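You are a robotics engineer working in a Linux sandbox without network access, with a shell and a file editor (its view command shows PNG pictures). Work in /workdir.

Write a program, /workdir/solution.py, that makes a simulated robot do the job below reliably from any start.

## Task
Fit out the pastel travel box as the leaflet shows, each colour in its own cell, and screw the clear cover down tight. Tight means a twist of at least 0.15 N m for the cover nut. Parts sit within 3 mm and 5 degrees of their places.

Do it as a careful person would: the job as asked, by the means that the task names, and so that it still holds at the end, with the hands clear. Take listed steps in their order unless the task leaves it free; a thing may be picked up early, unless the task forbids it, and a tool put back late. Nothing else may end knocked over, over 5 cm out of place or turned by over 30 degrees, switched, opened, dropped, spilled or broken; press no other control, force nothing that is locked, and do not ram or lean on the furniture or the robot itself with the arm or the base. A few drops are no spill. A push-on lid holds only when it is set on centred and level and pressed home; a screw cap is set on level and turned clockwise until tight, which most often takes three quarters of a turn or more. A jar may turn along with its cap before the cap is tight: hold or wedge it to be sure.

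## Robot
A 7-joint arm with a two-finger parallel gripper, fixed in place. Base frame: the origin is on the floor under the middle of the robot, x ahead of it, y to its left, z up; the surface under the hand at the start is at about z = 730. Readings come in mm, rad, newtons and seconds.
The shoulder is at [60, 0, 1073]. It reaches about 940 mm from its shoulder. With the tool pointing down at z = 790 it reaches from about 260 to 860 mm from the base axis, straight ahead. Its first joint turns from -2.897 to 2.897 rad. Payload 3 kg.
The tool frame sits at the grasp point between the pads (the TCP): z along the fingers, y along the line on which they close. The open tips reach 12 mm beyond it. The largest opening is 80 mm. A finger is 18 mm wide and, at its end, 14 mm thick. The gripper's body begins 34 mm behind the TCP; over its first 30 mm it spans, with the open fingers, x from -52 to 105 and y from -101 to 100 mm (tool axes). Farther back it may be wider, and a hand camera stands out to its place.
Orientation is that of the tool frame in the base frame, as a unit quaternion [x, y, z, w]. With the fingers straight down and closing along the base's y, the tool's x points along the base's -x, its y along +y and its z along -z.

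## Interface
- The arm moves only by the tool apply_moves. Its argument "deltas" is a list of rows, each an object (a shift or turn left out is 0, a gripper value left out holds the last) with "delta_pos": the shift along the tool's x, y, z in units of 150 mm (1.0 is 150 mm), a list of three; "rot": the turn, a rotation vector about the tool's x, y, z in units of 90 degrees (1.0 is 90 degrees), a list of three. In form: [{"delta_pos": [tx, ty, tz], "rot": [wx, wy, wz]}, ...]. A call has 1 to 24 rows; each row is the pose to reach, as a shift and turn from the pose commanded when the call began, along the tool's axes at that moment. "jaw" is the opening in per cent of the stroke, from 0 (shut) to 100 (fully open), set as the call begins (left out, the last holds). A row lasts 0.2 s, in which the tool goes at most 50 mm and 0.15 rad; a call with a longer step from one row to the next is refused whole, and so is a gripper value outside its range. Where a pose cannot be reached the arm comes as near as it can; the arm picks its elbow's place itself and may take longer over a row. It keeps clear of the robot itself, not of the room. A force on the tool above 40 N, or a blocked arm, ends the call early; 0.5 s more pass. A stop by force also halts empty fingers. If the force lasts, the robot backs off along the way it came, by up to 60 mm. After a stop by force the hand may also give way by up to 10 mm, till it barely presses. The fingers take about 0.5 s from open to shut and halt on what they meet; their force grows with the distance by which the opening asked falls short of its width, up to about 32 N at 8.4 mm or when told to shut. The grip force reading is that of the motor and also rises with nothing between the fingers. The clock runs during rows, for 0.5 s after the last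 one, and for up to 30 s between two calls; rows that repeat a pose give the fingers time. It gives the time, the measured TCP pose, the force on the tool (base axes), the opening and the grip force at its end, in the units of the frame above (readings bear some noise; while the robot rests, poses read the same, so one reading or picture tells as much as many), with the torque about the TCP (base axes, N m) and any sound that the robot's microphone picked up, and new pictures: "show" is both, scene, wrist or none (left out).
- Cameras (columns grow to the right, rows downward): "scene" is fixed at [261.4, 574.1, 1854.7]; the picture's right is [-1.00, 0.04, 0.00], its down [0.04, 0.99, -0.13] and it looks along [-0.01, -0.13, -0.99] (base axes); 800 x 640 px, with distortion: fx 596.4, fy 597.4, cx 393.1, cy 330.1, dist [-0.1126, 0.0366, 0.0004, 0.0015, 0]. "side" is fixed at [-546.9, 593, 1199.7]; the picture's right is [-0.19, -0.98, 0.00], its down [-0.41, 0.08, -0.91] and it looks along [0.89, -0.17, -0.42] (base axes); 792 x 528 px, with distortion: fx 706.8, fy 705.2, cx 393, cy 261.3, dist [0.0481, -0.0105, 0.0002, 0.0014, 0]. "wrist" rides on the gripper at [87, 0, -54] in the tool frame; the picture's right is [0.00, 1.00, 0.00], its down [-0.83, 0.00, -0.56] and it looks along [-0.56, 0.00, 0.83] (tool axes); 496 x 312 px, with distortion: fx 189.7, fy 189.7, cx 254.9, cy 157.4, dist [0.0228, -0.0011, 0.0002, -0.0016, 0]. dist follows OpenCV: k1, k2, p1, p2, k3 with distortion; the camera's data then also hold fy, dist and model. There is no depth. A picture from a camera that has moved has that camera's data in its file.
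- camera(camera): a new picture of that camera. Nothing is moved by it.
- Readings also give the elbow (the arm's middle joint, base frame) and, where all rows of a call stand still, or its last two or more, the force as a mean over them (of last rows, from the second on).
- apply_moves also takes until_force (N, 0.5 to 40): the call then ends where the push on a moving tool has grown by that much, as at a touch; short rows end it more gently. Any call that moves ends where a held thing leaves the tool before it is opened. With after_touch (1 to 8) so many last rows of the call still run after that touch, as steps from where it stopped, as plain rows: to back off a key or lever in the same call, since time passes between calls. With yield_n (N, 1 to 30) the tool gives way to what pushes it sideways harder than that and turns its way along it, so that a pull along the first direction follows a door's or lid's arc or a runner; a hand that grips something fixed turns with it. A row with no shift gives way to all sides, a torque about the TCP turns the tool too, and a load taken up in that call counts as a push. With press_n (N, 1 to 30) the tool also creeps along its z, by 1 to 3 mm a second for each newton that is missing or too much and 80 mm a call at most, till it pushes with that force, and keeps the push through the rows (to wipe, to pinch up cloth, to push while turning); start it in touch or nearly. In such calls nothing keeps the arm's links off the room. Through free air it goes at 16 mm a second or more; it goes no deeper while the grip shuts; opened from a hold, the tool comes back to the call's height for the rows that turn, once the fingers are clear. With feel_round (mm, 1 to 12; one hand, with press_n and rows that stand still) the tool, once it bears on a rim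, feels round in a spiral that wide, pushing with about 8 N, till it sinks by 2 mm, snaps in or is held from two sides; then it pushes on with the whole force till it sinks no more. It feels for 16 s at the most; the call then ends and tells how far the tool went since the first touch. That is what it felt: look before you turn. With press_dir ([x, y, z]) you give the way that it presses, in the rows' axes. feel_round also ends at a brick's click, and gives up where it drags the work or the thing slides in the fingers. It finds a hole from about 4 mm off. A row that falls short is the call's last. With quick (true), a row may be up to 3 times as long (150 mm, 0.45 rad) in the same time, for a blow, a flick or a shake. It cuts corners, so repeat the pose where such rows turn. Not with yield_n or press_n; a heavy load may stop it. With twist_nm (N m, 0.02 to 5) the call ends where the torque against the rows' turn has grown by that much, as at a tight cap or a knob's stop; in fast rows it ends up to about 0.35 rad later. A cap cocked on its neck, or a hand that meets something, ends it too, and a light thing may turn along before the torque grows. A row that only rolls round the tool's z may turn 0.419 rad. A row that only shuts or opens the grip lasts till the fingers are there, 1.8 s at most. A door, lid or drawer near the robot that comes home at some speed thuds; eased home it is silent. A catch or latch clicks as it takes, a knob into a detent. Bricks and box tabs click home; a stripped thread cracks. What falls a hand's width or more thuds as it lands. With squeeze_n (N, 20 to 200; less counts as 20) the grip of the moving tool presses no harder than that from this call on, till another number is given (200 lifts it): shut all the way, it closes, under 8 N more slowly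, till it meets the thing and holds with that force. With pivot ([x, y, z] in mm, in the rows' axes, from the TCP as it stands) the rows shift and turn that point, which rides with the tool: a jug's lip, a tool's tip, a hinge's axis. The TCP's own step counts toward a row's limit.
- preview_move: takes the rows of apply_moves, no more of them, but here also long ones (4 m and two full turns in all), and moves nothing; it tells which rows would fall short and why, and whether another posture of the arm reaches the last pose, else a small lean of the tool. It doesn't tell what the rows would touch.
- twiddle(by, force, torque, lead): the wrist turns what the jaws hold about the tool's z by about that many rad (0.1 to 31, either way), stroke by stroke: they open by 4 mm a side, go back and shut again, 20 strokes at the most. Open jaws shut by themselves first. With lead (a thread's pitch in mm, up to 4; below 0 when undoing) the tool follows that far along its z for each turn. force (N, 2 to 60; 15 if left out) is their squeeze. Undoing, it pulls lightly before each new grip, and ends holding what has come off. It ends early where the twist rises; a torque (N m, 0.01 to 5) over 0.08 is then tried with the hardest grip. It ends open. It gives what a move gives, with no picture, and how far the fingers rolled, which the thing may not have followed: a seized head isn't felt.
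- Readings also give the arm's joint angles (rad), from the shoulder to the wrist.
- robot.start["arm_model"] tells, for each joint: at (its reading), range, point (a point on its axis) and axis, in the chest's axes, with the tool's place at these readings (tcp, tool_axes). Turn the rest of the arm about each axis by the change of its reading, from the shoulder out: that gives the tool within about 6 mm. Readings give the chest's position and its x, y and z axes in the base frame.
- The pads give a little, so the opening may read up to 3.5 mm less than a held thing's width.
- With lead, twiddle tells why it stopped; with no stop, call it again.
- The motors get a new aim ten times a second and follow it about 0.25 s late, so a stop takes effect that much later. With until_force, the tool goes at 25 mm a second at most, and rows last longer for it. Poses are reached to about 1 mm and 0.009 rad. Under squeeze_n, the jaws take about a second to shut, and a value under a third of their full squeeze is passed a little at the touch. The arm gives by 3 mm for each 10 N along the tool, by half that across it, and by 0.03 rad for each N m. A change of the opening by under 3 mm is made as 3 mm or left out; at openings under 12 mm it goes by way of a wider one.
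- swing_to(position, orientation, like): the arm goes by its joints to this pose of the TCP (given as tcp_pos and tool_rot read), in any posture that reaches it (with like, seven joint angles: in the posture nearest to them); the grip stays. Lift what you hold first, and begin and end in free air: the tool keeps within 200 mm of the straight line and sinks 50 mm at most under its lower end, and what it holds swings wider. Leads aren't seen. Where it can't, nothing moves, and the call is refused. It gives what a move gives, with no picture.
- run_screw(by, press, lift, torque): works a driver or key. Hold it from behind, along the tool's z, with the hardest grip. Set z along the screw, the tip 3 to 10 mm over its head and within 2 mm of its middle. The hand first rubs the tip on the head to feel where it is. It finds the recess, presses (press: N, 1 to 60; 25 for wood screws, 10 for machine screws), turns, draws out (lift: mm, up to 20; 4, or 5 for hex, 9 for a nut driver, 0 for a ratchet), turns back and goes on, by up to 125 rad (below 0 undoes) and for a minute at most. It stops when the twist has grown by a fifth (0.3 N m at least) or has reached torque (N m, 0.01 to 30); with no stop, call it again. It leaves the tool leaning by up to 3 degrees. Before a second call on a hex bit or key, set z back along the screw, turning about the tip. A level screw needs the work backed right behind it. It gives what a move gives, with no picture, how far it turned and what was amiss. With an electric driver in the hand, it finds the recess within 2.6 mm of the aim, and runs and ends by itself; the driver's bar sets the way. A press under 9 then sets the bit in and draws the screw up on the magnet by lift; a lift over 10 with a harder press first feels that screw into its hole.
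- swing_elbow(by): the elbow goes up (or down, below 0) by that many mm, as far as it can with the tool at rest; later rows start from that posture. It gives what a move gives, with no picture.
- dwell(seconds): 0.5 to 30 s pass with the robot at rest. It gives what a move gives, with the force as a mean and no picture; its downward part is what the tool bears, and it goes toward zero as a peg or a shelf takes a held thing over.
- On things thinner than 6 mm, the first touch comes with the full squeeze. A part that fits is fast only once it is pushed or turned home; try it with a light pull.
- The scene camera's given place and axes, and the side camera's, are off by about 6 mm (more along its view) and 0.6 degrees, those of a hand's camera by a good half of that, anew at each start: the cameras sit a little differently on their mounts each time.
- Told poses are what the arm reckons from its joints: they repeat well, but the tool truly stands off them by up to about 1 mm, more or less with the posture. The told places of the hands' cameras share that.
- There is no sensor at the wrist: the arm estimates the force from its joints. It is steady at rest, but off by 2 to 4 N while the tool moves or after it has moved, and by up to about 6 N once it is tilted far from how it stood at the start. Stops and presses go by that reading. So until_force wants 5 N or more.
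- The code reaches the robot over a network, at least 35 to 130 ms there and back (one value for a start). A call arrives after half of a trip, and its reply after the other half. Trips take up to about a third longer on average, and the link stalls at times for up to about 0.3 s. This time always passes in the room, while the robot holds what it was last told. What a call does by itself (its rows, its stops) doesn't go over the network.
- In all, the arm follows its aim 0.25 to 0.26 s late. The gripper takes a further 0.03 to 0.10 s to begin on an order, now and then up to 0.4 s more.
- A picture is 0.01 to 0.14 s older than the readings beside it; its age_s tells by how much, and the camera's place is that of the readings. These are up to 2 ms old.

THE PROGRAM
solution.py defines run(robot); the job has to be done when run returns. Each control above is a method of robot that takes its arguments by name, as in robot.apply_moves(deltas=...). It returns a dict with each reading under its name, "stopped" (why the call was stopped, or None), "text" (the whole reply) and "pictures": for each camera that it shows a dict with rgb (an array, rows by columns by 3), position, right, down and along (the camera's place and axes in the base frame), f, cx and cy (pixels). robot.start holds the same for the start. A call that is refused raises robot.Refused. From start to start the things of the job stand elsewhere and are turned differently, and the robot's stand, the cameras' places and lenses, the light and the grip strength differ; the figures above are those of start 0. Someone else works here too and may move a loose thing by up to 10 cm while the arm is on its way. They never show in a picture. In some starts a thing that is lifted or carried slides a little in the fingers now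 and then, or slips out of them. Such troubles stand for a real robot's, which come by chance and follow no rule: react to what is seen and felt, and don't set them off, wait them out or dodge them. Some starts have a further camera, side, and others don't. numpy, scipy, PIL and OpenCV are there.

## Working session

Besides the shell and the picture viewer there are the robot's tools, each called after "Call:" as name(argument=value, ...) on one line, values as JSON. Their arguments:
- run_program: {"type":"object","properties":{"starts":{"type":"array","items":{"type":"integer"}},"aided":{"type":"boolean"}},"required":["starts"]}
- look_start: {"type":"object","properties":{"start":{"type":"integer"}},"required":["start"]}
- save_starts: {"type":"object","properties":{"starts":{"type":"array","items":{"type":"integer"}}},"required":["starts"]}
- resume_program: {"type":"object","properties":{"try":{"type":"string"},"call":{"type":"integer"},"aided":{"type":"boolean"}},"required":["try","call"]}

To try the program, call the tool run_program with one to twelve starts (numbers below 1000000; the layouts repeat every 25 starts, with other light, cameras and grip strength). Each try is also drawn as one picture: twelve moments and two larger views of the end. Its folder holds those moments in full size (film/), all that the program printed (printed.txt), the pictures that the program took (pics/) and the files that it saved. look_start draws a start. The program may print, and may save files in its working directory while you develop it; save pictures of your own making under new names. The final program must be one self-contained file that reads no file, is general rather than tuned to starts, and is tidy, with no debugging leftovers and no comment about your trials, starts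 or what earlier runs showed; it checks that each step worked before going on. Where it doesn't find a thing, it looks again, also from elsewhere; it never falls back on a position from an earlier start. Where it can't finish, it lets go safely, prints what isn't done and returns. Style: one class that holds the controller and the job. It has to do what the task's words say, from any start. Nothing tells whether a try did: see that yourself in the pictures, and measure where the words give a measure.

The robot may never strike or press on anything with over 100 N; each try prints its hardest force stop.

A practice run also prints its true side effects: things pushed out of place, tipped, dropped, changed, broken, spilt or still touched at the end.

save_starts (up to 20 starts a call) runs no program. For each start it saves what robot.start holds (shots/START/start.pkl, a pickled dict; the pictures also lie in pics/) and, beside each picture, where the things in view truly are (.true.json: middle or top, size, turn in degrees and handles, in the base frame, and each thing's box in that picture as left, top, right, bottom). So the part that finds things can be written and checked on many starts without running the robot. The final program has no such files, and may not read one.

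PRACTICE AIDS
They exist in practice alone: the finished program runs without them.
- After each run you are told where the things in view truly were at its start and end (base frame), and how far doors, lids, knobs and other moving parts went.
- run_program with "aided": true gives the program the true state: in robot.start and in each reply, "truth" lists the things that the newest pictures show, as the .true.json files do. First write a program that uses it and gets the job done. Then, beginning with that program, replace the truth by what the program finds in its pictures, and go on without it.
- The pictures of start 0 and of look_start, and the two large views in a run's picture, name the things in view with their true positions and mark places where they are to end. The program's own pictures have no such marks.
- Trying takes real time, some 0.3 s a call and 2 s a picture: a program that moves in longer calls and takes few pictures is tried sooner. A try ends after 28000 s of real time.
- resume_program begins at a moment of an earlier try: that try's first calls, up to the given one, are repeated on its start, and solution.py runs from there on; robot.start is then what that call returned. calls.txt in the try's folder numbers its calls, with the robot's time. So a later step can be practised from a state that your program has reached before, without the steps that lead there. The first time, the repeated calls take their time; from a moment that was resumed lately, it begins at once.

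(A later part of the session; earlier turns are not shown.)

```bash
cd /workdir && diff -r src /tmp/src_082 && echo same; wc -l src/*.py; cat src/a_geometry.py src/b_constants.py src/c_motion.py
```

```text
same
  178 src/a_geometry.py
  116 src/b_constants.py
  175 src/c_motion.py
  163 src/d_vision.py
  108 src/e_box.py
  220 src/f_parts.py
  348 src/g_hands.py
  241 src/h_job.py
 1549 total
"""Fit out the pastel travel box and screw its clear cover down.

Lengths are in mm and angles in degrees. Poses are 4 x 4 matrices in the base frame.
The box's own frame has its origin under the middle of the body, x along it and the handle at -y.
The bench's frame lies on the middle of the mat, with the leaflet at +y.
A solid is a pair of a pose and half sizes.
"""
from itertools import product
from types import SimpleNamespace

import cv2
import numpy as np
from numpy.linalg import inv, norm
from scipy.ndimage import maximum_filter
from scipy.optimize import linear_sum_assignment
from scipy.spatial.transform import Rotation

UP = np.array([0.0, 0.0, 1.0])
CORNERS = np.array(list(product((-1, 1), repeat=3)), float)
CELL = 2  # mm per pixel of a plan


def shift(x=0.0, y=0.0, z=0.0):
    pose = np.eye(4)
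    pose[:3, 3] = x, y, z
    return pose


def spin(vector):
    """The pose that turns by a rotation vector given in degrees."""
    pose = np.eye(4)
    pose[:3, :3] = cv2.Rodrigues(np.radians(np.asarray(vector, float)))[0]
    return pose


def turn(axis, angle):
    return spin(np.eye(3)["xyz".index(axis)] * angle)


def nudge(step):
    return shift(*step[:3]) @ spin(step[3:6])


def rotation_of(pose):
    return Rotation.from_matrix(pose[:3, :3]).as_rotvec(degrees=True)


def is_small(change, distance, angle):
    return norm(change[:3, 3]) < distance and norm(rotation_of(change)) < angle


def carry(pose, points):
    return np.asarray(points, float) @ pose[:3, :3].T + pose[:3, 3]


def unit(vectors):
    return vectors / (norm(vectors, axis=-1, keepdims=True) + 1e-12)


def wrap(angle, period=360):
    return (angle + period / 2) % period - period / 2


def azimuth(vector):
    return np.degrees(np.arctan2(vector[1], vector[0]))


def angle_between(a, b):
    return np.degrees(np.arctan2(norm(np.cross(a, b)), np.dot(a, b)))


def swing(a, b):
    """The shortest rotation vector that takes direction a to direction b."""
    return unit(np.cross(a, b)) * angle_between(a, b)


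def uprighting(pose):
    """The quarter turns about a pose's x that bring its z nearest to upright."""
    return turn("x", 90 * round(np.arctan2(-pose[2, 1], pose[2, 2]) / (np.pi / 2)))


def likeliest(fits):
    """Of pairs of a pose and its quality, the best."""
    return max(fits, key=lambda fit: fit[1])


def block(xs, ys, zs, pose=np.eye(4)):
    bounds = np.array([xs, ys, zs], float)
    return pose @ shift(*bounds.mean(1)), np.ptp(bounds, axis=1) / 2


def moved(pose, solids):
    return [(pose @ place, half) for place, half in solids]


def gaps(first, second):
    """For each pair of solids, their widest separation along any axis; below 0 they overlap."""
    (pose_a, half_a), (pose_b, half_b) = ([np.array(column) for column in zip(*s)] for s in (first, second))
    axes_a, axes_b = np.broadcast_arrays(pose_a[:, None, :3, :3].swapaxes(2, 3),
                                         pose_b[None, :, :3, :3].swapaxes(2, 3))
    crossed = np.cross(axes_a[:, :, :, None], axes_b[:, :, None]).reshape(len(first), len(second), 9, 3)
    axes = np.concatenate([axes_a, axes_b, unit(crossed + 1e-6 * UP)], 2)
    apart = abs(axes @ (pose_a[:, None, :3, 3:] - pose_b[None, :, :3, 3:]))
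    apart -= abs(axes @ axes_a.swapaxes(2, 3)) @ half_a[:, None, :, None]
    apart -= abs(axes @ axes_b.swapaxes(2, 3)) @ half_b[None, :, :, None]
    return apart.max((2, 3))


def hidden(eye, points, solids):
    """Which points lie behind or inside one of the solids, seen from the eye."""
    blocked = np.zeros(points.shape[:-1], bool)
    for pose, half in solids:
        origin = (eye - pose[:3, 3]) @ pose[:3, :3]
        slope = 1 / ((points - eye) @ pose[:3, :3] + 1e-9)
        middle, extent = -origin * slope, (half - 0.3) * abs(slope)
        enter, leave = (middle - extent).max(-1), (middle + extent).min(-1)
        blocked |= (enter < leave) & (enter < 1) & (leave > 0)
    return blocked


def taps(image, yaw, xs, ys):
    """Copies of a plan, each shifted to bring one point of a turned grid onto the origin."""
    points = np.rint(carry(turn("z", yaw), [(x, y, 0) for x in xs for y in ys])[:, :2] / CELL).astype(int)
    rim = abs(points).max()
    padded, (height, width) = np.pad(image, rim), image.shape
    return np.array([padded[y:y + height, x:x + width] for x, y in points + rim])


def rectangle(half_x, half_y):
    return [(half_x, -half_y), (half_x, half_y), (-half_x, half_y), (-half_x, -half_y)]


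def circle(radius, sides=24):
    angles = np.arange(sides) * 2 * np.pi / sides
    return radius * np.c_[np.cos(angles), np.sin(angles)]


def prism(outline, low, high, cap, pose=np.eye(4)):
    """Samples along the convex edges of a prism with an anticlockwise outline.

    Each holds a point, the edge's direction, the vectors across its two faces and their normals.
    Short edges are sampled more densely, so that they count too.
    """
    def steps(length):
        count = max(1, round(np.sqrt(length * 2.5) - 1))
        return (np.arange(count) + 0.5) / count * length

    corners, rise, samples = np.c_[outline, np.zeros(len(outline))], UP * (high - low), []
    for before, here, after in zip(np.roll(corners, 1, 0), corners, np.roll(corners, -1, 0)):
        arriving, leaving = unit(here - before), unit(after - here)
        out = np.cross(leaving, UP)
        for step in steps(norm(after - here)):
            samples.append([here + leaving * step + UP * high, leaving, -out * cap, -rise, UP, out])
            samples.append([here + leaving * step + UP * low, leaving, -out * cap, rise, -UP, out])
        if np.cross(arriving, leaving)[2] > 0:
            samples += [[here + UP * (low + step), UP, before - here, after - here, np.cross(arriving, UP), out]
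                        for step in steps(high - low)]
    samples = np.array(samples) @ pose[:3, :3].T
    samples[:, 0] += pose[:3, 3]
    return samples


def marking(outline, pose):
    """Samples along the border of a flat shape."""
    samples = prism(outline, 0, 0, 100, pose)
    samples = samples[samples[:, 4] @ pose[:3, 2] > 0.5]
    samples[:, 5] = -samples[:, 4]
    return samples


def notched(half_x, half_y, places, depth):
    """One long side of an outline, from -x to +x, with notches 5 mm wide."""
    side = [(-half_x, half_y)]
    for x in places:
        side += [(x - 2.5, half_y), (x - 2.5, half_y + depth), (x + 2.5, half_y + depth), (x + 2.5, half_y)]
    return side + [(half_x, half_y)]


def outward(limit, step):
    return [0] + [sign * value for value in range(step, limit + 1, step) for sign in (1, -1)]


def holding(top, depths, sides, offsets=(0,), rolls=(0,), pitch=30):
    """The ways to pinch a thing from above, each with its cost, the plainest first.

    A side is a yaw, the width across it and a cost. The first depth and offset are the best.
    """
    return sorted((cost + 0.4 * (depths[0] - depth) + 0.02 * abs(offset - offsets[0]) + 0.06 * np.hypot(roll, tilt),
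                   yaw, width, offset, top - depth, roll, tilt)
                  for depth, (yaw, width, cost), offset, roll, tilt
                  in product(depths, sides, offsets, rolls, outward(pitch, 10)))


DOWN = turn("x", 180)
TIP = 12
ATTEMPTS = 8
TABLE_Z, MAT_X, MAT_STEP = 730, 420, 8.3
FLOOR, RIM, STUD_X, PITCH = 9, 30, 144, 1
SHORT_SLOTS, LONG_SLOTS = (-64, 0, 64), (19, -19)
# In the leaflet's order; log ratios of red to green, of green to blue, and of brightness to the ground's.
SHADES = dict(yellow=(0.12, 1.3, 0.55), orange=(0.55, 0.96, 0.55), red=(1.21, 0.04, 0.42), pink=(0.39, -0.21, 0.55),
              green=(-0.7, 0.79, 0.2), teal=(-1.27, -0.04, 0.18), blue=(-0.52, -0.75, 0.3), purple=(0.55, -0.9, 0.2),
              white=(0, -0.03, 0.55), grey=(0, -0.09, 0.08), brown=(0.37, 0.27, -0.1), black=(0, -0.1, -0.8))

WARM, BRIGHT = np.array([1.0, 0.0, -1.0]), np.ones(3)
WELL = notched(126, 55, SHORT_SLOTS, 5) + [(y, -x) for x, y in notched(55, 126, (-19, 19), 5)[1:-1]]
WELL += [(-x, -y) for x, y in WELL]
BOX = SimpleNamespace(
    tone=WARM,
    edges=np.concatenate([prism(rectangle(160, 67), 0, RIM, 12), prism(WELL, FLOOR, RIM, 12)]),
    solids=[block((-160, 160), (-67, 67), (0, FLOOR)),
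            block((-160, 160), (55, 67), (0, RIM)), block((-160, 160), (-67, -55), (0, RIM)),
            block((126, 160), (-67, 67), (0, RIM)), block((-160, -126), (-67, 67), (0, RIM)),
            block((141, 147), (-3, 3), (RIM, 50)), block((-147, -141), (-3, 3), (RIM, 50)),
            block((-52, 52), (-88, -67), (8, 22))])
BOARD = shift(-21, 152.4, 6) @ turn("x", 60) @ shift(0, 150, 0)
LEAFLET = SimpleNamespace(
    tone=BRIGHT,
    edges=marking(rectangle(211.5, 150), BOARD),
    solids=[block((-212, 212), (-152, 152), (-6, 0), BOARD), block((-170, 130), (163, 323), (0, 12))])
MAT = SimpleNamespace(
    tone=None,
    edges=prism(rectangle(MAT_X, 275), -MAT_STEP, 0, 100, shift(y=75)),
    solids=[block((-MAT_X - 2, MAT_X + 2), (-200, 350), (-50, 0)), block((-900, 900), (-400, 600), (-50, -MAT_STEP))])
HOLDERS = [block((x - 7, x + 7), (y - 11, y + 11), (0, 6))
           for x, y in [*product((-246, -155, -94, -3, 59, 150), [118]), *product((-101, 101), (-119, -155))]]

# entry: how far over its place a part is clear of the box; slack: how high it may stop and still be in.
DIVIDER = dict(tone=WARM, hue=(0.135, 0.24), levels=[9], rise=4, symmetry=180, entry=29, slack=2.5, lean=22, opening=14)
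FACES = [(0, 4, 0), (180, 4, 0)]
SHORT = SimpleNamespace(
    name="short divider", half=np.array([59, 2, 8]), yaw_step=4, **DIVIDER,
    rests=[turn("y", pitch) @ turn("x", roll) for pitch, roll in product(outward(14, 14), outward(90, 45))],
    holds=holding(8, (9, 7, 5, 3), FACES, outward(50, 10) + [55, -55], outward(27, 3)),
    edges=prism([(-59, -8), (59, -8)] + notched(59, 8, (-19, 19), -8)[::-1], -2, 2, 16, turn("x", 90)))
LONG = SimpleNamespace(
    name="long divider", half=np.array([130, 2, 8]), yaw_step=2, **DIVIDER,
    rests=[turn("x", roll) for roll in outward(90, 45)],
    holds=holding(8, (9, 7, 5), FACES, (46, 38, 30, 20, 0, -30, 80, -80), outward(27, 3), 20),
    edges=prism(notched(130, -8, SHORT_SLOTS, 8) + [(130, 8), (-130, 8)], -2, 2, 16, turn("x", 90)))
for _kind, _offsets in ((SHORT, outward(50, 10)), (LONG, outward(120, 20))):
    _kind.flat_holds = holding(2, (5, 3), [(0, 16, 0), (180, 16, 0)], _offsets, outward(9, 3))
PASTEL = SimpleNamespace(
    name="pastel", half=np.array([25, 9.5, 9.5]), tone=None, levels=[17, 9], rise=8, yaw_step=10,
    rests=[turn("x", 22), turn("x", -22), turn("y", 12), turn("y", -12)], symmetry=180, entry=30, lean=22, opening=28,
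    holds=holding(9.5, (7, 5, 3), [(0, 19, 0), (180, 19, 0), (90, 50, 1), (270, 50, 1)], outward(8, 8), outward(12, 6)),
    edges=prism(rectangle(22.3, 6.8), -6.8, 6.8, 18), rounding=2.7)
BOSS = prism(circle(7.7, 20), -7.3, -2.5, 10)
NUT = SimpleNamespace(
    name="nut", half=np.array([12.2, 12.2, 7]), tone=None, hue=(0.2, 0.8), levels=[9], rise=4, yaw_step=180,
    rests=[turn("z", yaw) @ turn("y", tilt) for yaw, tilt in product(range(0, 360, 45), (55, 85))],
    symmetry=30, entry=24, slack=9, lean=12, opening=36,
    holds=sorted((0.7 * (5.4 - depth) + 0.1 * abs(side) + np.interp(abs(pitch), (0, 135, 150), (0, 8.1, 17)), yaw, 24.5,
                  *carry(shift(z=1.6) @ turn("y", -pitch), (side, 0, -depth))[[0, 2]], 0, pitch)
                 for depth, side, yaw, pitch
                 in product((5.4, 3.2, 1), outward(4, 2), range(0, 360, 10), outward(130, 10) + [135, -135, 150, -150])),
    edges=np.concatenate([prism(circle(12.1), -2.5, 6.5, 20), marking(circle(3.4, 12), shift(z=6.5)),
                          BOSS[BOSS[:, 0, 2] < -2.6], marking(circle(3.4, 12), shift(z=-7.3))]),
    core=[block((-10.5, 10.5), (-4.5, 4.5), (-2.3, 6.3), turn("z", yaw)) for yaw in range(0, 180, 45)])
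KNOB = prism(circle(10.4), 11, 21.8, 20)
COVER = SimpleNamespace(
    name="cover", half=np.array([160, 67, 2]), tone=None, levels=[4], rise=2, yaw_step=2,
    rests=[], symmetry=180, entry=28, slack=2.5, lean=12, opening=36,
    holds=holding(22, [15], [(yaw, 21, abs(yaw % 180 - 82) / 20) for yaw in range(7, 360, 15)], pitch=20),
    edges=np.concatenate([KNOB[KNOB[:, 0, 2] > 11.1]] + [marking(circle(radius, 14), shift(x, 0, 2))
                                                        for x in (-STUD_X, STUD_X) for radius in (3.3, 7)]))
DIVIDERS, SMALL, KINDS = (SHORT, LONG), (PASTEL, NUT), (LONG, SHORT, COVER, PASTEL, NUT)
for _kind in KINDS:
    _kind.solids = [(np.eye(4), _kind.half)] + [block((-11, 11), (-11, 11), (2, 24))] * (_kind is COVER)


def leaflet_steps():
    """The parts in the leaflet's order, each with its place in the box."""
    steps = [(SHORT, None, shift(x, 0, FLOOR + 8) @ turn("z", 90)) for x in SHORT_SLOTS]
    steps += [(LONG, None, shift(0, y, FLOOR + 8)) for y in LONG_SLOTS]
    steps += [(PASTEL, colour, shift(x, y, FLOOR + 9.5))
              for colour, (y, x) in zip(SHADES, product((38, 0, -38), (-96, -32, 32, 96)))]
    steps += [(COVER, None, shift(z=RIM + 2))] + [(NUT, None, shift(x, 0, RIM + 11)) for x in (STUD_X, -STUD_X)]
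    return [SimpleNamespace(kind=kind, colour=colour, name=f"{colour or ''} {kind.name}".strip(), place=place, done=False)
            for kind, colour, place in steps]


def stands_on_edge(part):
    return part.kind in DIVIDERS and abs(part.pose[2, 2]) > 0.7


def lies_flat(part):
    return part.kind in DIVIDERS and not stands_on_edge(part)


class Trouble(Exception):
    """A step did not work."""


class BoxFitter:
    """Drives the arm, finds the parts with the cameras and does the job."""

    def __init__(self, robot):
        self.robot = robot
        chest = shift(*robot.start["chest position"])
        chest[:3, :3] = np.transpose(robot.start["chest axes"])
        self.shoulder = carry(chest, robot.start["arm_model"]["point"][1])
        self.random = np.random.default_rng(0)
        self.lens, self.white = np.eye(4), np.ones(3)
        self.box = self.bench = None
        self.steps, self.parts, self.failed_grasps = leaflet_steps(), [], []
        self.held = self.grip = self.dropped = None
        self.note(robot.start)
        self.aim = self.tool.copy()

    # ---- the arm ----

    def note(self, reply):
        self.tool = shift(*reply["tcp_pos"])
        self.tool[:3, :3] = Rotation.from_quat(reply["tool_rot"]).as_matrix()
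        self.width, self.joints = reply["width"], np.array(reply["joint angles"])
        return reply

    def stands_at(self, pose, distance, angle):
        return is_small(inv(pose) @ self.tool, distance, angle)

    def follow(self, path, **options):
        """Run through the poses; tell why the arm stopped early, if it did."""
        for first in range(0, len(path), 24):
            rows = path[first:first + 24]
            steps = [inv(self.aim) @ pose for pose in rows]
            deltas = [{"delta_pos": list(step[:3, 3] / 150), "rot": list(rotation_of(step) / 90)} for step in steps]
            stopped = self.note(self.robot.apply_moves(deltas=deltas, **options))["stopped"]
            if stopped or not self.stands_at(rows[-1], 8, 4):
                line = [a + (b - a) * t for a, b in zip([self.aim] + rows, rows) for t in np.linspace(0, 1, 41)]
                self.aim = min(line, key=lambda pose: norm((pose - self.tool) * (20, 20, 20, 1)))
                self.aim[:3, :3] = Rotation.from_matrix(self.aim[:3, :3]).as_matrix()
                if not self.stands_at(self.aim, 3, 2):
                    self.aim = self.tool.copy()
                return stopped or "the arm fell short"
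            self.aim = rows[-1]
        return None

    def attitude(self, pose):
        """The tool's lean, its bearing from the shoulder, and its heading within the wrist's range."""
        lean = swing(-UP, pose[:3, 2])
        bearing = azimuth(pose[:3, 3] - self.shoulder)
        return lean, bearing, (azimuth((spin(-lean) @ pose)[:3, 0]) - bearing - 45) % 360 + 45

    def line(self, start, end, step=40):
        """Rows along a straight line that turn the wrist the way round that it can go."""
        (lean_a, bearing_a, heading_a), (lean_b, bearing_b, heading_b) = self.attitude(start), self.attitude(end)
        yaw = heading_b - heading_a + wrap(bearing_b - bearing_a)
        way = end[:3, 3] - start[:3, 3]
        count = int(max(norm(way) / step, np.hypot(abs(yaw) * 1.05, norm(lean_b - lean_a) * 1.2) / 7.5)) + 1
        return [shift(*(start[:3, 3] + way * t)) @ spin(lean_a + (lean_b - lean_a) * t)
                @ turn("z", bearing_a + heading_a + yaw * t) @ DOWN for t in np.arange(1, count + 1) / count]

    def move(self, goal, step=40, **options):
        return self.follow(self.line(self.aim, goal, step), **options)

    def set_jaws(self, opening):
        """Work the fingers; a stop by force halts them, so they are told again."""
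        for _ in range(3):
            if not self.follow([self.aim] * 2, jaw=opening / 0.8):
                return

    def reaches(self, pose):
        wrist = pose[:3, 3] - 207 * pose[:3, 2] - self.shoulder
        stretch = np.hypot(wrist @ pose[:3, 2], norm(wrist @ pose[:3, :2]) - 88)
        return stretch < 700 and norm((pose[:3, 3] - self.shoulder)[:2]) > 270 and 72 < self.attitude(pose)[2] < 378

    def strain(self, pose):
        """How much too far the fingers point away from the robot, which stretches its wrist."""
        return max(0, pose[:2, 2] @ unit((pose[:3, 3] - self.shoulder)[:2]) - 0.3)

    def hand(self, opening):
        """The solids of the hand in the tool's frame: finger tips, finger roots, body, camera, wrist."""
        inner = opening / 2
        fingers = [block((-9, 9), (side * inner, side * (inner + thickness)), span)
                   for thickness, span in ((14, (-12, 12)), (26, (-36, -12))) for side in (1, -1)]
        return fingers + [block((-19, 19), (-94, 94), (-60, -34)), block((-24, 24), (-101, 101), (-66, -41)),
                          block((-30, 30), (-98, 98), (-100, -66)), block((-52, 0), (-17, 17), (-85, -39)),
                          block((20, 106), (-15, 15), (-110, -40)), block((-55, 55), (-55, 55), (-290, -100))]

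    def tip_height(self, pose, opening):
        """How far over the mat the lowest corner of the fingers is."""
        corners = [carry(finger, CORNERS * half) for finger, half in moved(pose, self.hand(opening)[:2])]
        return np.min(corners, (0, 1))[2] - self.bench[2, 3]

    def contents(self):
        """The solids of the box and of the parts fitted so far, in the box's frame."""
        return BOX.solids + [solid for step in self.steps if step.done for solid in moved(step.place, step.kind.solids)]

    def fixtures(self):
        return moved(self.bench, LEAFLET.solids) + moved(self.box, self.contents())

    def loose_parts(self, spared=None):
        return [part for part in self.parts if part is not self.held and part is not spared]

    def scenery(self, spared=None):
        """All that can hide a thing."""
        loose = [solid for part in self.loose_parts(spared) for solid in moved(part.pose, part.kind.solids)]
        return self.fixtures() + loose

    def obstacles(self, spared=None):
        return self.scenery(spared) + moved(self.bench, MAT.solids + HOLDERS)

    def room(self, poses, opening, obstacles):
        """The empty hand's least gap to the obstacles; that of its body counts for less than that of the tips."""
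        hand = self.hand(opening)
        least = np.min([gaps(moved(pose, hand), obstacles).min(1) for pose in poses], 0)
        return min(least[:2].min(), least[2:].min() - 1.5)

    def clearance(self, poses, opening, obstacles):
        """The least gap between the hand, with what it holds, and the obstacles."""
        hand = self.hand(opening) + (moved(self.grip, self.held.kind.solids) if self.held else [])
        return min(gaps(moved(pose, hand), obstacles).min() for pose in poses)

    def travel(self, goal, opening=None):
        """Go to a pose in free air: directly, or else higher up and along the lane in front of the leaflet."""
        def lifted(pose, height, lane=np.inf):
            _, y, z = carry(inv(self.bench), pose[:3, 3])
            return shift(*(self.bench[:3, :3] @ [0, min(y, lane) - y, max(z, height) - z])) @ pose

        routes = [[]] + [[lifted(self.aim, z), lifted(goal, z)] for z in (75, 110)]
        routes += [[lifted(self.aim, z, 130), lifted(self.aim, z, y), lifted(goal, z, y), lifted(goal, z, 130)]
                   for z, y in ((110, 50), (110, -10), (170, -50))]
        obstacles, width = self.obstacles(), self.width if opening is None else opening
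        wanted = min(14, self.clearance([self.aim, goal], width, obstacles) - 1)
        best, widest = None, -np.inf
        for route in routes:
            stops = [self.aim] + route + [goal]
            path = [row for a, b in zip(stops, stops[1:]) for row in self.line(a, b)]
            gap = self.clearance(path, width, obstacles)
            if gap > widest:
                best, widest = path, gap
            if gap >= wanted:
                break
        if widest < min(0, self.clearance([self.aim], width, obstacles) - 1):
            raise Trouble("there is no free way for the hand")
        stopped = self.follow(best + [goal], **({} if opening is None else {"jaw": opening / 0.8}))
        if stopped:
            raise Trouble(f"the way was cut short ({stopped})")
        self.settle(goal)

    def swing_to(self, pose, joints):
        """Go to a pose by the joints, in the posture nearest to the given angles."""
        try:
            self.note(self.robot.swing_to(position=list(pose[:3, 3]), like=list(joints),
                                          orientation=list(Rotation.from_matrix(pose[:3, :3]).as_quat())))
        except self.robot.Refused:
            self.aim = self.tool.copy()

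    def settle(self, goal):
        """Keep the elbow up, and the arm's aim where the tool is."""
        if abs(self.joints[2]) > 0.5:
            self.note(self.robot.swing_elbow(by=200))
        if not self.stands_at(goal, 1.1, 0.55):
            self.swing_to(goal, self.joints)

    def unwind(self):
        """Where work near the base has wound the shoulder round, turn it back with the hand high up."""
        if abs(self.joints[2]) > 1.2:
            self.move(shift(z=TABLE_Z + 350 - self.aim[2, 3]) @ self.aim)
            self.swing_to(self.aim, [np.radians(self.attitude(self.aim)[1]), 0, 0, *self.joints[3:]])

    def rise(self, height):
        """Go straight up, then turn the wrist away from the end of its range."""
        self.follow([shift(z=z) @ self.aim for z in np.linspace(0, height, int(height / 15) + 2)[1:]])
        roll = np.degrees(np.clip(self.joints[6], -2.6, 1) - self.joints[6])
        if roll:
            self.follow([self.aim @ turn("z", roll * t / 10) for t in range(1, 11)])
```

```bash
cd /workdir && sed -n 36,75p runs/082_start6524/dbg.txt | cut -c1-220; cat runs/082_start6524/printed.txt | head -30
```

```text
  91  152.7    STOP [-64.5 -41.2 37.2 | -90.0 p-0.1 r-0.0 v] F [-1.5 -1.5  0.4] w 0.0 stopped in row 8: the force on the tool changed by as much as was asked; the commanded pos  
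  92  153.4    proud 0.2
  94  155.0    box [34] [0.2 -0.1 0.0 | 0.0 p0.0 r0.0] 0.64 0.63 
  94  155.0    inspect 34 [-0.5 -0.0 0.0 | 0.0 p-0.0 r0.0] 0.64 
  94  155.0  == 1 short divider real 485
  96  175.4    locate [35]  [-48.1 122.4 9.3 | 0.1 p0.4 r32.7] 0.52
  98  181.5    locate [35, 36]  [-47.5 121.4 10.0 | 0.2 p-0.1 r30.6] 0.49
 102  186.7    STOP [-27.7 116.6 28.9 | 0.1 p-0.3 r-18.4 v] F [-1.  -1.5 -2.4] w 0.0 stopped in row 3: the force on the tool passed its limit at 40 N (the readings are from af  
 102  186.7    take [-28.2 118.6 24.2 | 0.1 p0.4 r-20.7 v] gap 3.7 cost 3.1 direct True t 3.3 w 0.0 [-20.1 -0.0 15.4 | 0.0 p0.0 r-0.0 v]
 102  186.7    TROUBLE the short divider did not come up
 102  186.7  == recover
 106  193.2  box [37] [0.3 -0.2 0.0 | 0.0 p0.0 r0.0] 0.67 0.67 
 106  193.2  box [37] [0.3 -0.2 0.0 | 0.0 p0.0 r0.0] 0.67 0.67 
 106  193.2  regain 37 [0.3 -0.2 0.0 | 0.0 p0.0 r0.0]
 110  201.3  settle [239.7 138.4 184.4 | -90.0 p10.0 r0.0 v] [-0.4 -0.6  1.9] [-0.3  0.2 -0.1] [ 0.4  0.7  0.1  1.3 -0.1  1.2 -0.3]
 156  263.7  survey 19 to pic 61
 156  263.7      long divider 0.47 [0.4 -119.0 9.0 | 0.2 p-0.0 r-0.2]
 156  263.7      long divider 0.44 [0.6 -154.8 9.5 | 0.1 p-0.1 r-0.2]
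 156  263.7      short divider 0.48 [104.0 118.7 8.2 | 0.2 p-0.0 r0.1]
 156  263.7      short divider 0.43 [-47.8 117.6 12.8 | 0.0 p0.0 r-89.6]
 156  263.7      cover 0.59 [282.6 0.2 3.4 | 90.1 p-0.0 r-0.1]
 156  263.7      green 0.68 [-483.4 11.7 0.8 | -3.2 p-0.0 r0.0]
 156  263.7      blue 0.61 [-272.2 -60.9 9.9 | 100.9 p-0.0 r-0.1]
 156  263.7      pink 0.6 [-381.2 30.1 9.7 | 7.9 p-0.0 r0.0]
 156  263.7      purple 0.54 [-271.0 76.4 9.9 | 71.4 p-0.0 r0.1]
 156  263.7      red 0.52 [-312.2 6.9 9.3 | 57.0 p-0.0 r-0.0]
 156  263.7      brown 0.51 [-203.2 -170.6 10.1 | 173.1 p0.0 r0.0]
 156  263.7      orange 0.51 [-335.1 -90.2 9.3 | 61.7 p-0.0 r-0.1]
 156  263.7      teal 0.5 [-430.9 116.9 6.1 | 159.3 p-12.5 r-4.5]
 156  263.7      yellow 0.46 [-499.1 -118.7 0.7 | 132.8 p0.2 r9.8]
 156  263.7      black 0.5 [-361.1 -188.5 9.7 | 6.4 p0.0 r-0.0]
 156  263.7      grey 0.47 [-345.3 109.0 9.4 | 56.3 p0.0 r0.0]
 156  263.7      white 0.43 [-210.3 -79.1 9.6 | 4.0 p-0.0 r-0.0]
 156  263.7      nut 0.62 [403.7 -78.7 7.4 | 0.0 p-0.0 r0.0]
 156  263.7      nut 0.59 [380.9 -134.7 7.7 | 0.0 p-0.0 r0.0]
 156  263.7  == 1 short divider real 831
 158  296.3    locate [62]  [103.5 118.7 8.1 | 0.2 p-0.0 r0.0] 0.48
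 160  310.0    locate [62, 63]  [103.6 118.6 8.2 | 0.2 p-0.1 r0.1] 0.45
 164  315.9    take [93.5 111.6 21.9 | 0.2 p-0.0 r-18.0 v] gap 2.6 cost 3.7 direct True t 24.1 w 2.7 [9.7 -0.0 14.9 | 0.0 p0.0 r-0.0 v]
 167  320.6    box [64] [-0.4 -0.1 0.0 | 0.0 p0.0 r0.0] 0.6 0.66 
The box is fitted out and both nuts are tight.
done 20 real 2524
```

```bash
cd /workdir && cat src/d_vision.py src/e_box.py
```

```text
    # ---- the cameras ----

    def view_of(self, picture, on_hand):
        pose = shift(*picture["position"])
        axes = np.column_stack([picture["right"], picture["down"], picture["along"]])
        pose[:3, :3] = Rotation.from_matrix(axes).as_matrix()
        return SimpleNamespace(
            image=cv2.GaussianBlur(picture["rgb"].astype(np.float32), (0, 0), 0.6), pose=pose, tool=self.tool,
            focal=np.array([picture["f"], picture.get("fy", picture["f"])]), on_hand=on_hand,
            centre=np.array([picture["cx"], picture["cy"]]), distortion=picture.get("dist", [0] * 5),
            fingers=moved(self.tool, [(pose, half + 1) for pose, half in self.hand(self.width)[:4]]) * on_hand)

    def look(self, camera="wrist"):
        return self.view_of(self.robot.camera(camera=camera)["pictures"][camera], camera == "wrist")

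    def eye(self, view):
        return view.pose @ self.lens if view.on_hand else view.pose

    @staticmethod
    def project(view, points):
        """Pixels of points given in the camera's frame."""
        x, y = (np.clip(points[..., k] / np.maximum(points[..., 2], 1), -2, 2) for k in (0, 1))
        k1, k2, p1, p2, k3 = view.distortion
        r = np.minimum(x * x + y * y, 3)
        gain = 1 + r * (k1 + r * (k2 + r * k3))
        return view.centre + view.focal * np.stack([x * gain + 2 * p1 * x * y + p2 * (r + 2 * x * x),
                                                    y * gain + p1 * (r + 2 * y * y) + 2 * p2 * x * y], -1)

    def sight(self, view, points, solids=()):
        """The pixels of points, and which of them the view shows."""
        eye = self.eye(view)
        pixels = self.project(view, carry(inv(eye), points))
        inside = ((pixels > 2) & (pixels < np.array(view.image.shape[1::-1]) - 3)).all(-1)
        opaque = [solid for solid in solids if solid[1] is not COVER.half]
        inside[inside] = ~hidden(eye[:3, 3], points[inside], view.fingers + opaque)
        return pixels, inside

    @staticmethod
    def sample(view, pixels):
        return cv2.remap(view.image, pixels.astype(np.float32), None, cv2.INTER_LINEAR, None, cv2.BORDER_REPLICATE)

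    def plan_view(self, view, plane, xs, ys, solids=()):
        """The picture redrawn on a plane, and where that is valid."""
        x, y = np.meshgrid(xs, ys)
        pixels, valid = self.sight(view, carry(plane, np.dstack([x, y, 0 * x])), solids)
        return self.sample(view, pixels), valid

    def colours(self, views, plane, half):
        """The colours that the views show on a patch of a plane."""
        shown = [self.plan_view(view, plane, *(np.linspace(-h, h, 9) for h in half)) for view in views]
        return np.concatenate([image[valid] for image, valid in shown] + [np.full((1, 3), 100)])

    def probe(self, kind, pose, view, solids, spread, radius):
        """Search a view across each visible edge of a model.

        For every sample it gives how its pixel moves with the unknowns, and a table of the nearest
        edge in the picture, and of that edge's strength, for each quarter pixel of such a move.
        """
        eye = self.eye(view)
        edges, camera = kind.edges, inv(eye) @ pose
        exposure = np.einsum("nfk,nk->nf", edges[:, 4:], inv(camera)[:3, 3] - edges[:, 0])
        facing = exposure > 0
        outline, sharp = facing.sum(1) == 1, (edges[:, 4] * edges[:, 5]).sum(1) < 0.5
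        bulge = np.einsum("nf,nfk->nk", np.where(outline[:, None], abs(exposure[:, ::-1]), 1), edges[:, 4:])
        points = edges[:, 0] + getattr(kind, "rounding", 0) * unit(bulge)
        pixels, seen = self.sight(view, carry(pose, points), [*solids, *moved(pose, getattr(kind, "core", []))])
        ends = self.project(view, carry(camera, points[:, None] + edges[:, 1:4])) - pixels[:, None]
        along = unit(ends[:, 0])
        across = along[:, ::-1] * [-1, 1]
        widths = np.einsum("nfk,nk->nf", ends[:, 1:], across) * facing
        seen &= (outline | facing.all(1) & sharp) & ~(facing & (abs(widths) < 2.2)).any(1) | outline & ~sharp & seen
        if seen.sum() < 4:
            return None
        points, pixels, along, across = points[seen], pixels[seen], along[seen], across[seen]
        inward = np.sign(widths.sum(1))[seen] * outline[seen]

        slopes = []
        for k in np.flatnonzero(spread):
            step = np.eye(12)[k] * spread[k] / 100
            change = self.project(view, carry(inv(nudge(step[6:])) @ camera @ nudge(step), points)) - pixels
            slopes.append(100 * (change * across).sum(1))

        offsets = np.arange(-4 * radius - 3, 4 * radius + 4) / 4
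        lines = pixels[:, None] + offsets[:, None] * across[:, None]
        profile = sum(self.sample(view, lines + k * along[:, None]) for k in (-1, 0, 1)) / 3
        rise = cv2.GaussianBlur(profile[:, 6:] - profile[:, :-6], (7, 1), 1.5)
        grey = rise.mean(2)
        contrast = np.sqrt(grey ** 2 + 3 * ((rise - grey[..., None]) ** 2).sum(2))
        strength = contrast / (contrast + 0.08 * (profile[:, 3:-3].mean(2) + 30))
        if kind.tone is not None:
            strength *= np.where(inward[:, None] * (rise @ kind.tone) < 0, 0.4, 1)
        peaks = (contrast == maximum_filter(contrast, (1, 7))) & (strength > 0.25)
        peaks[:, [0, -1]] = False
        index = np.arange(peaks.shape[1])
        before = np.maximum.accumulate(np.where(peaks, index, -999), 1)
        after = np.minimum.accumulate(np.where(peaks, index, 999)[:, ::-1], 1)[:, ::-1]
        nearest = np.where(index - before < after - index, before, after)
        return np.transpose(slopes), nearest / 4 - radius, np.take_along_axis(strength, nearest.clip(0, index[-1]), 1)

    def fit(self, kind, pose, views, spread, solids=(), starts=150, lens=(0,) * 6):
        """Move a model till its edges lie on those in the views; give its pose and how well they agree.

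        The spread tells how far off the pose may be along and about its own axes. With a spread for
        the lens, the hand camera's mounting is corrected along with it.
        """
        spread = np.r_[spread, lens].astype(float)
        free = spread > 0
        origin, mount, found, quality = pose, self.lens, np.zeros(free.sum()), 0
        nearest = min(norm(self.eye(view)[:3, 3] - pose[:3, 3]) / view.focal[0] for view in views)
        size = norm(kind.edges[:, 0], axis=1).max()
        wide = int(np.clip(2 * (spread[:3].max() + size * np.radians(spread[3:].max())) / nearest, 5, 40))
        for radius, count in ((wide, starts), (6, starts // 4), (4, 1)):
            probes = [p for view in views if (p := self.probe(kind, pose, view, solids, spread, radius))]
            if not probes:
                return origin, 0
            slopes, targets, strengths = (np.concatenate(column) for column in zip(*probes))
            squares = (slopes[:, :, None] * slopes[:, None]).reshape(len(slopes), -1)
            steps = self.random.normal(size=(max(count, 1), len(found))) * radius / wide
            steps[0] = 0
            for blur in (3, 2, 2, 1.4, 1, 1, 0.7, 0.7):
                moves = steps @ slopes.T
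                cells = np.arange(len(slopes)), np.clip((moves + radius) * 4 + 0.5, 0, 8 * radius).astype(int)
                misses = targets[cells] - moves
                weights = strengths[cells] * np.exp(-0.5 * (misses / blur) ** 2)
                normal = (weights @ squares).reshape(len(steps), len(found), -1) + 2 * np.eye(len(found))
                pull = (weights * misses) @ slopes - 2 * (found + steps)
                steps += np.linalg.solve(normal, pull[..., None])[..., 0]
            best = np.argmax(weights.mean(1) - 0.004 * ((found + steps) ** 2).sum(1))
            found, quality = found + steps[best], weights[best].mean()
            step = np.zeros(12)
            step[free] = found * spread[free]
            pose, self.lens = origin @ nudge(step), mount @ nudge(step[6:])
        return pose, quality

    # ---- the box and the leaflet ----

    def spot_box(self, view):
        """The best match in a view for a brown frame, round a pale floor while it is empty: its score and pose."""
        cell = 5
        xs, ys = np.arange(-600, 1100, cell), np.arange(-1100, 1100, cell)
        ground = TABLE_Z + MAT_STEP if self.bench is None else self.bench[2, 3]
        image, valid = self.plan_view(view, shift(z=ground + RIM - 3), xs, ys)
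        logs = np.log(image / self.white + 15)
        warmth, light = logs @ WARM, logs.mean(2)
        x, y = np.meshgrid(*[np.arange(-40, 41) * cell] * 2)
        best = (-np.inf, None)
        for yaw in range(0, 180, 5):
            u, v = abs(carry(turn("z", -yaw), np.dstack([x, y, 0 * x])).transpose(2, 0, 1)[:2])
            well, body, margin = (u < 124) & (v < 52), (u < 160) & (v < 68), (u < 180) & (v < 88)
            cues = ([(warmth.clip(0.05, 0.35), margin & ~well, body)] if self.steps[0].done
                    else [(warmth, margin, body & ~well), (light, body, well)])
            score = 0
            for channel, area, mark in cues:
                pattern, area = area * (mark - mark[area].mean()) / mark[area].std() / area.sum(), area / area.sum()
                mean, square, match = (cv2.filter2D(a.astype(np.float32), -1, k) for a, k in
                                       ((channel, area), (channel ** 2, area), (channel, pattern)))
                score = score + match / np.sqrt(np.maximum(square - mean ** 2, 0) + 0.01) / len(cues)
            score *= cv2.filter2D(valid.astype(np.float32), -1, body / body.sum()) > 0.8
            row, column = np.unravel_index(score.argmax(), score.shape)
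            if score.max() > best[0]:
                best = (score.max(), shift(xs[column], ys[row], ground) @ turn("z", yaw))
        return best

    def find_box(self):
        """Find the box and the leaflet, and calibrate the hand camera on the box."""
        for angle in (0, 20, -40, 60, -80):
            self.move(shift(z=max(0, 1100 - self.aim[2, 3]) if angle else 0) @ self.aim, jaw=100)
            self.move(turn("z", angle) @ self.aim)
            score, pose = max((self.spot_box(self.look(name)) for name in ("scene", "wrist")), key=lambda s: s[0])
            if score < 0.5:
                continue
            if pose[:3, 1] @ (pose[:3, 3] - self.shoulder) < 0:
                pose = pose @ turn("z", 180)
            self.box = self.bench = pose
            if self.calibrate():
                return
        raise Trouble("the box is not to be seen")

    def calibrate(self):
        self.travel(self.bench @ shift(0, -30, 200) @ turn("z", -90) @ DOWN)
        views = [self.look()]
        score, pose = self.spot_box(views[0])
        if score < 0.5:
            return False
        pose = pose @ turn("z", 180 * (pose[:3, 0] @ self.bench[:3, 0] < 0))
        self.box, _ = self.fit(BOX, pose, views, (8, 8, 3, 0, 0, 3), moved(pose, BOX.solids), 400)
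        self.bench, _ = self.fit(LEAFLET, self.box, views, (15, 15, 0, 0, 0, 3), starts=400)
        for x, y, yaw, pitch, roll in ((0, 0, -90, 20, 0), (0, 0, -90, 0, 18), (0, 0, -90, 0, -18),
                                       (-40, -10, -45, 10, 0), (-60, 0, 0, 10, 0), (0, 20, -90, -15, 0),
                                       (40, -10, -135, 10, 0), (60, 0, -175, 10, 0), (0, 0, -90, 0, 0)):
            goal = self.box @ shift(x, y, 115) @ turn("z", yaw) @ DOWN @ spin((roll, pitch, 0))
            if self.reaches(goal):
                self.travel(goal)
                views.append(self.look())
        self.box, _ = self.fit(BOX, self.box, views, (3, 3, 3, 0, 0, 1), self.fixtures(), 60, (2, 2, 4, 0.4, 0.4, 0.4))
        self.box[2, 3] = self.feel_height(self.box @ shift(z=FLOOR) @ turn("z", -90) @ DOWN) - FLOOR
        self.box, quality = self.fit(BOX, self.box, views, (1, 1, 0, 0, 0, 0.3), self.fixtures(), 20,
                                     (1.5, 1.5, 1.5, 0.3, 0.3, 0.3))
        self.bench[2, 3] = self.box[2, 3]
        self.bench, _ = self.fit(LEAFLET, self.bench, views, (3, 3, 0, 0, 0, 1), moved(self.box, BOX.solids))
        floor = np.median(self.colours(views, self.box @ shift(z=FLOOR), (110, 35)), 0)
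        self.white = floor / floor.mean()
        if self.handle_showing(self.box @ turn("z", 180), views) > self.handle_showing(self.box, views) + 0.2:
            self.box = self.box @ turn("z", 180)
        return quality > 0.5

    def handle_showing(self, pose, views):
        """How much brass is seen where the handle belongs."""
        return np.median(np.log(self.colours(views, pose @ shift(0, -83, 16), (35, 3)) + 15) @ WARM)

    def feel_height(self, spot):
        """Touch a level surface with the shut fingers and give its height."""
        self.travel(spot @ shift(z=-45), opening=0)
        self.move(spot @ shift(z=-22))
        if not self.move(spot, 2, until_force=5):
            raise Trouble("there is no surface where one was seen")
        self.follow([self.aim @ shift(z=1.5)] * 2)
        height = self.tool[2, 3] - 12
        self.move(spot @ shift(z=-70))
        self.set_jaws(80)
        return height

    def fit_box(self, pose, view, spread):
        """Fit the box with its dividers near a pose; the edges have to agree both along it and across it."""
        edges = [marking(rectangle(step.kind.half[0] - 5, 2), step.place @ shift(z=8))
                 for step in self.steps if step.done and step.kind in DIVIDERS]
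        x, y, z = abs(BOX.edges[:, 0]).T
        edges = np.concatenate(edges + [BOX.edges[(x > 159) | (y > 66) | (z == RIM)]]) if edges else BOX.edges
        solids = moved(pose, self.contents())
        solids += moved(self.tool @ self.grip, self.held.kind.solids) if self.held else []
        whole, across = (SimpleNamespace(tone=WARM, edges=e) for e in (edges, edges[abs(edges[:, 1, 0]) < 0.5]))
        pose, quality = self.fit(whole, pose, [view], (spread, spread, 0, 0, 0, spread / 2), solids, 40 * spread)
        return pose, min(quality, self.fit(across, pose, [view], (0.3, 0.3, 0, 0, 0, 0), solids, 1)[1])

    def watch_box(self, stand, spread=3, opening=None):
        """Look from a pose that depends on the box and correct the box's pose, searching for it if it is gone."""
        for again in (False, True):
            if again:
                self.regain_box()
            self.travel(stand(), opening)
            view = self.look()
            pose, quality = self.fit_box(self.box, view, spread)
            if quality > 0.3:
                self.box = pose
                break
        return view

    def regain_box(self):
        """Look for the box from above, where it was and round about."""
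        for yaw, height in ((-90, 260), (0, 300), (-150, 330)):
            self.travel(self.vantage(self.box[:3, 3], yaw, height))
            view = self.look()
            spotted = self.spot_box(view)[1]
            spotted = spotted @ turn("z", 180 * (spotted[:3, 0] @ self.box[:3, 0] < 0))
            pose, quality = likeliest(self.fit_box(guess, view, 6) for guess in (self.box, spotted))
            if quality > 0.35:
                self.box = pose
                return
        raise Trouble("the box is not to be seen")

    def vantage(self, target, yaw, height):
        """A tool pose from which the hand camera looks down on a point, as steeply as can be."""
        obstacles = self.obstacles()
        for raised, turned, pitch in product((0, 50, 110), outward(180, 30), (20, 10, 0, -12, -25)):
            pose = self.bench @ turn("z", yaw + turned) @ DOWN @ turn("y", pitch)
            gaze = pose[:3, :3] @ [-0.375, 0, 0.927]
            pose[:3, 3] = target + gaze * (height + raised) / gaze[2] - pose[:3, :3] @ [87, 0, -54]
            if self.reaches(pose) and self.clearance([pose], self.width, obstacles) > 20:
                return pose
        raise Trouble("there is no place to look from")
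```

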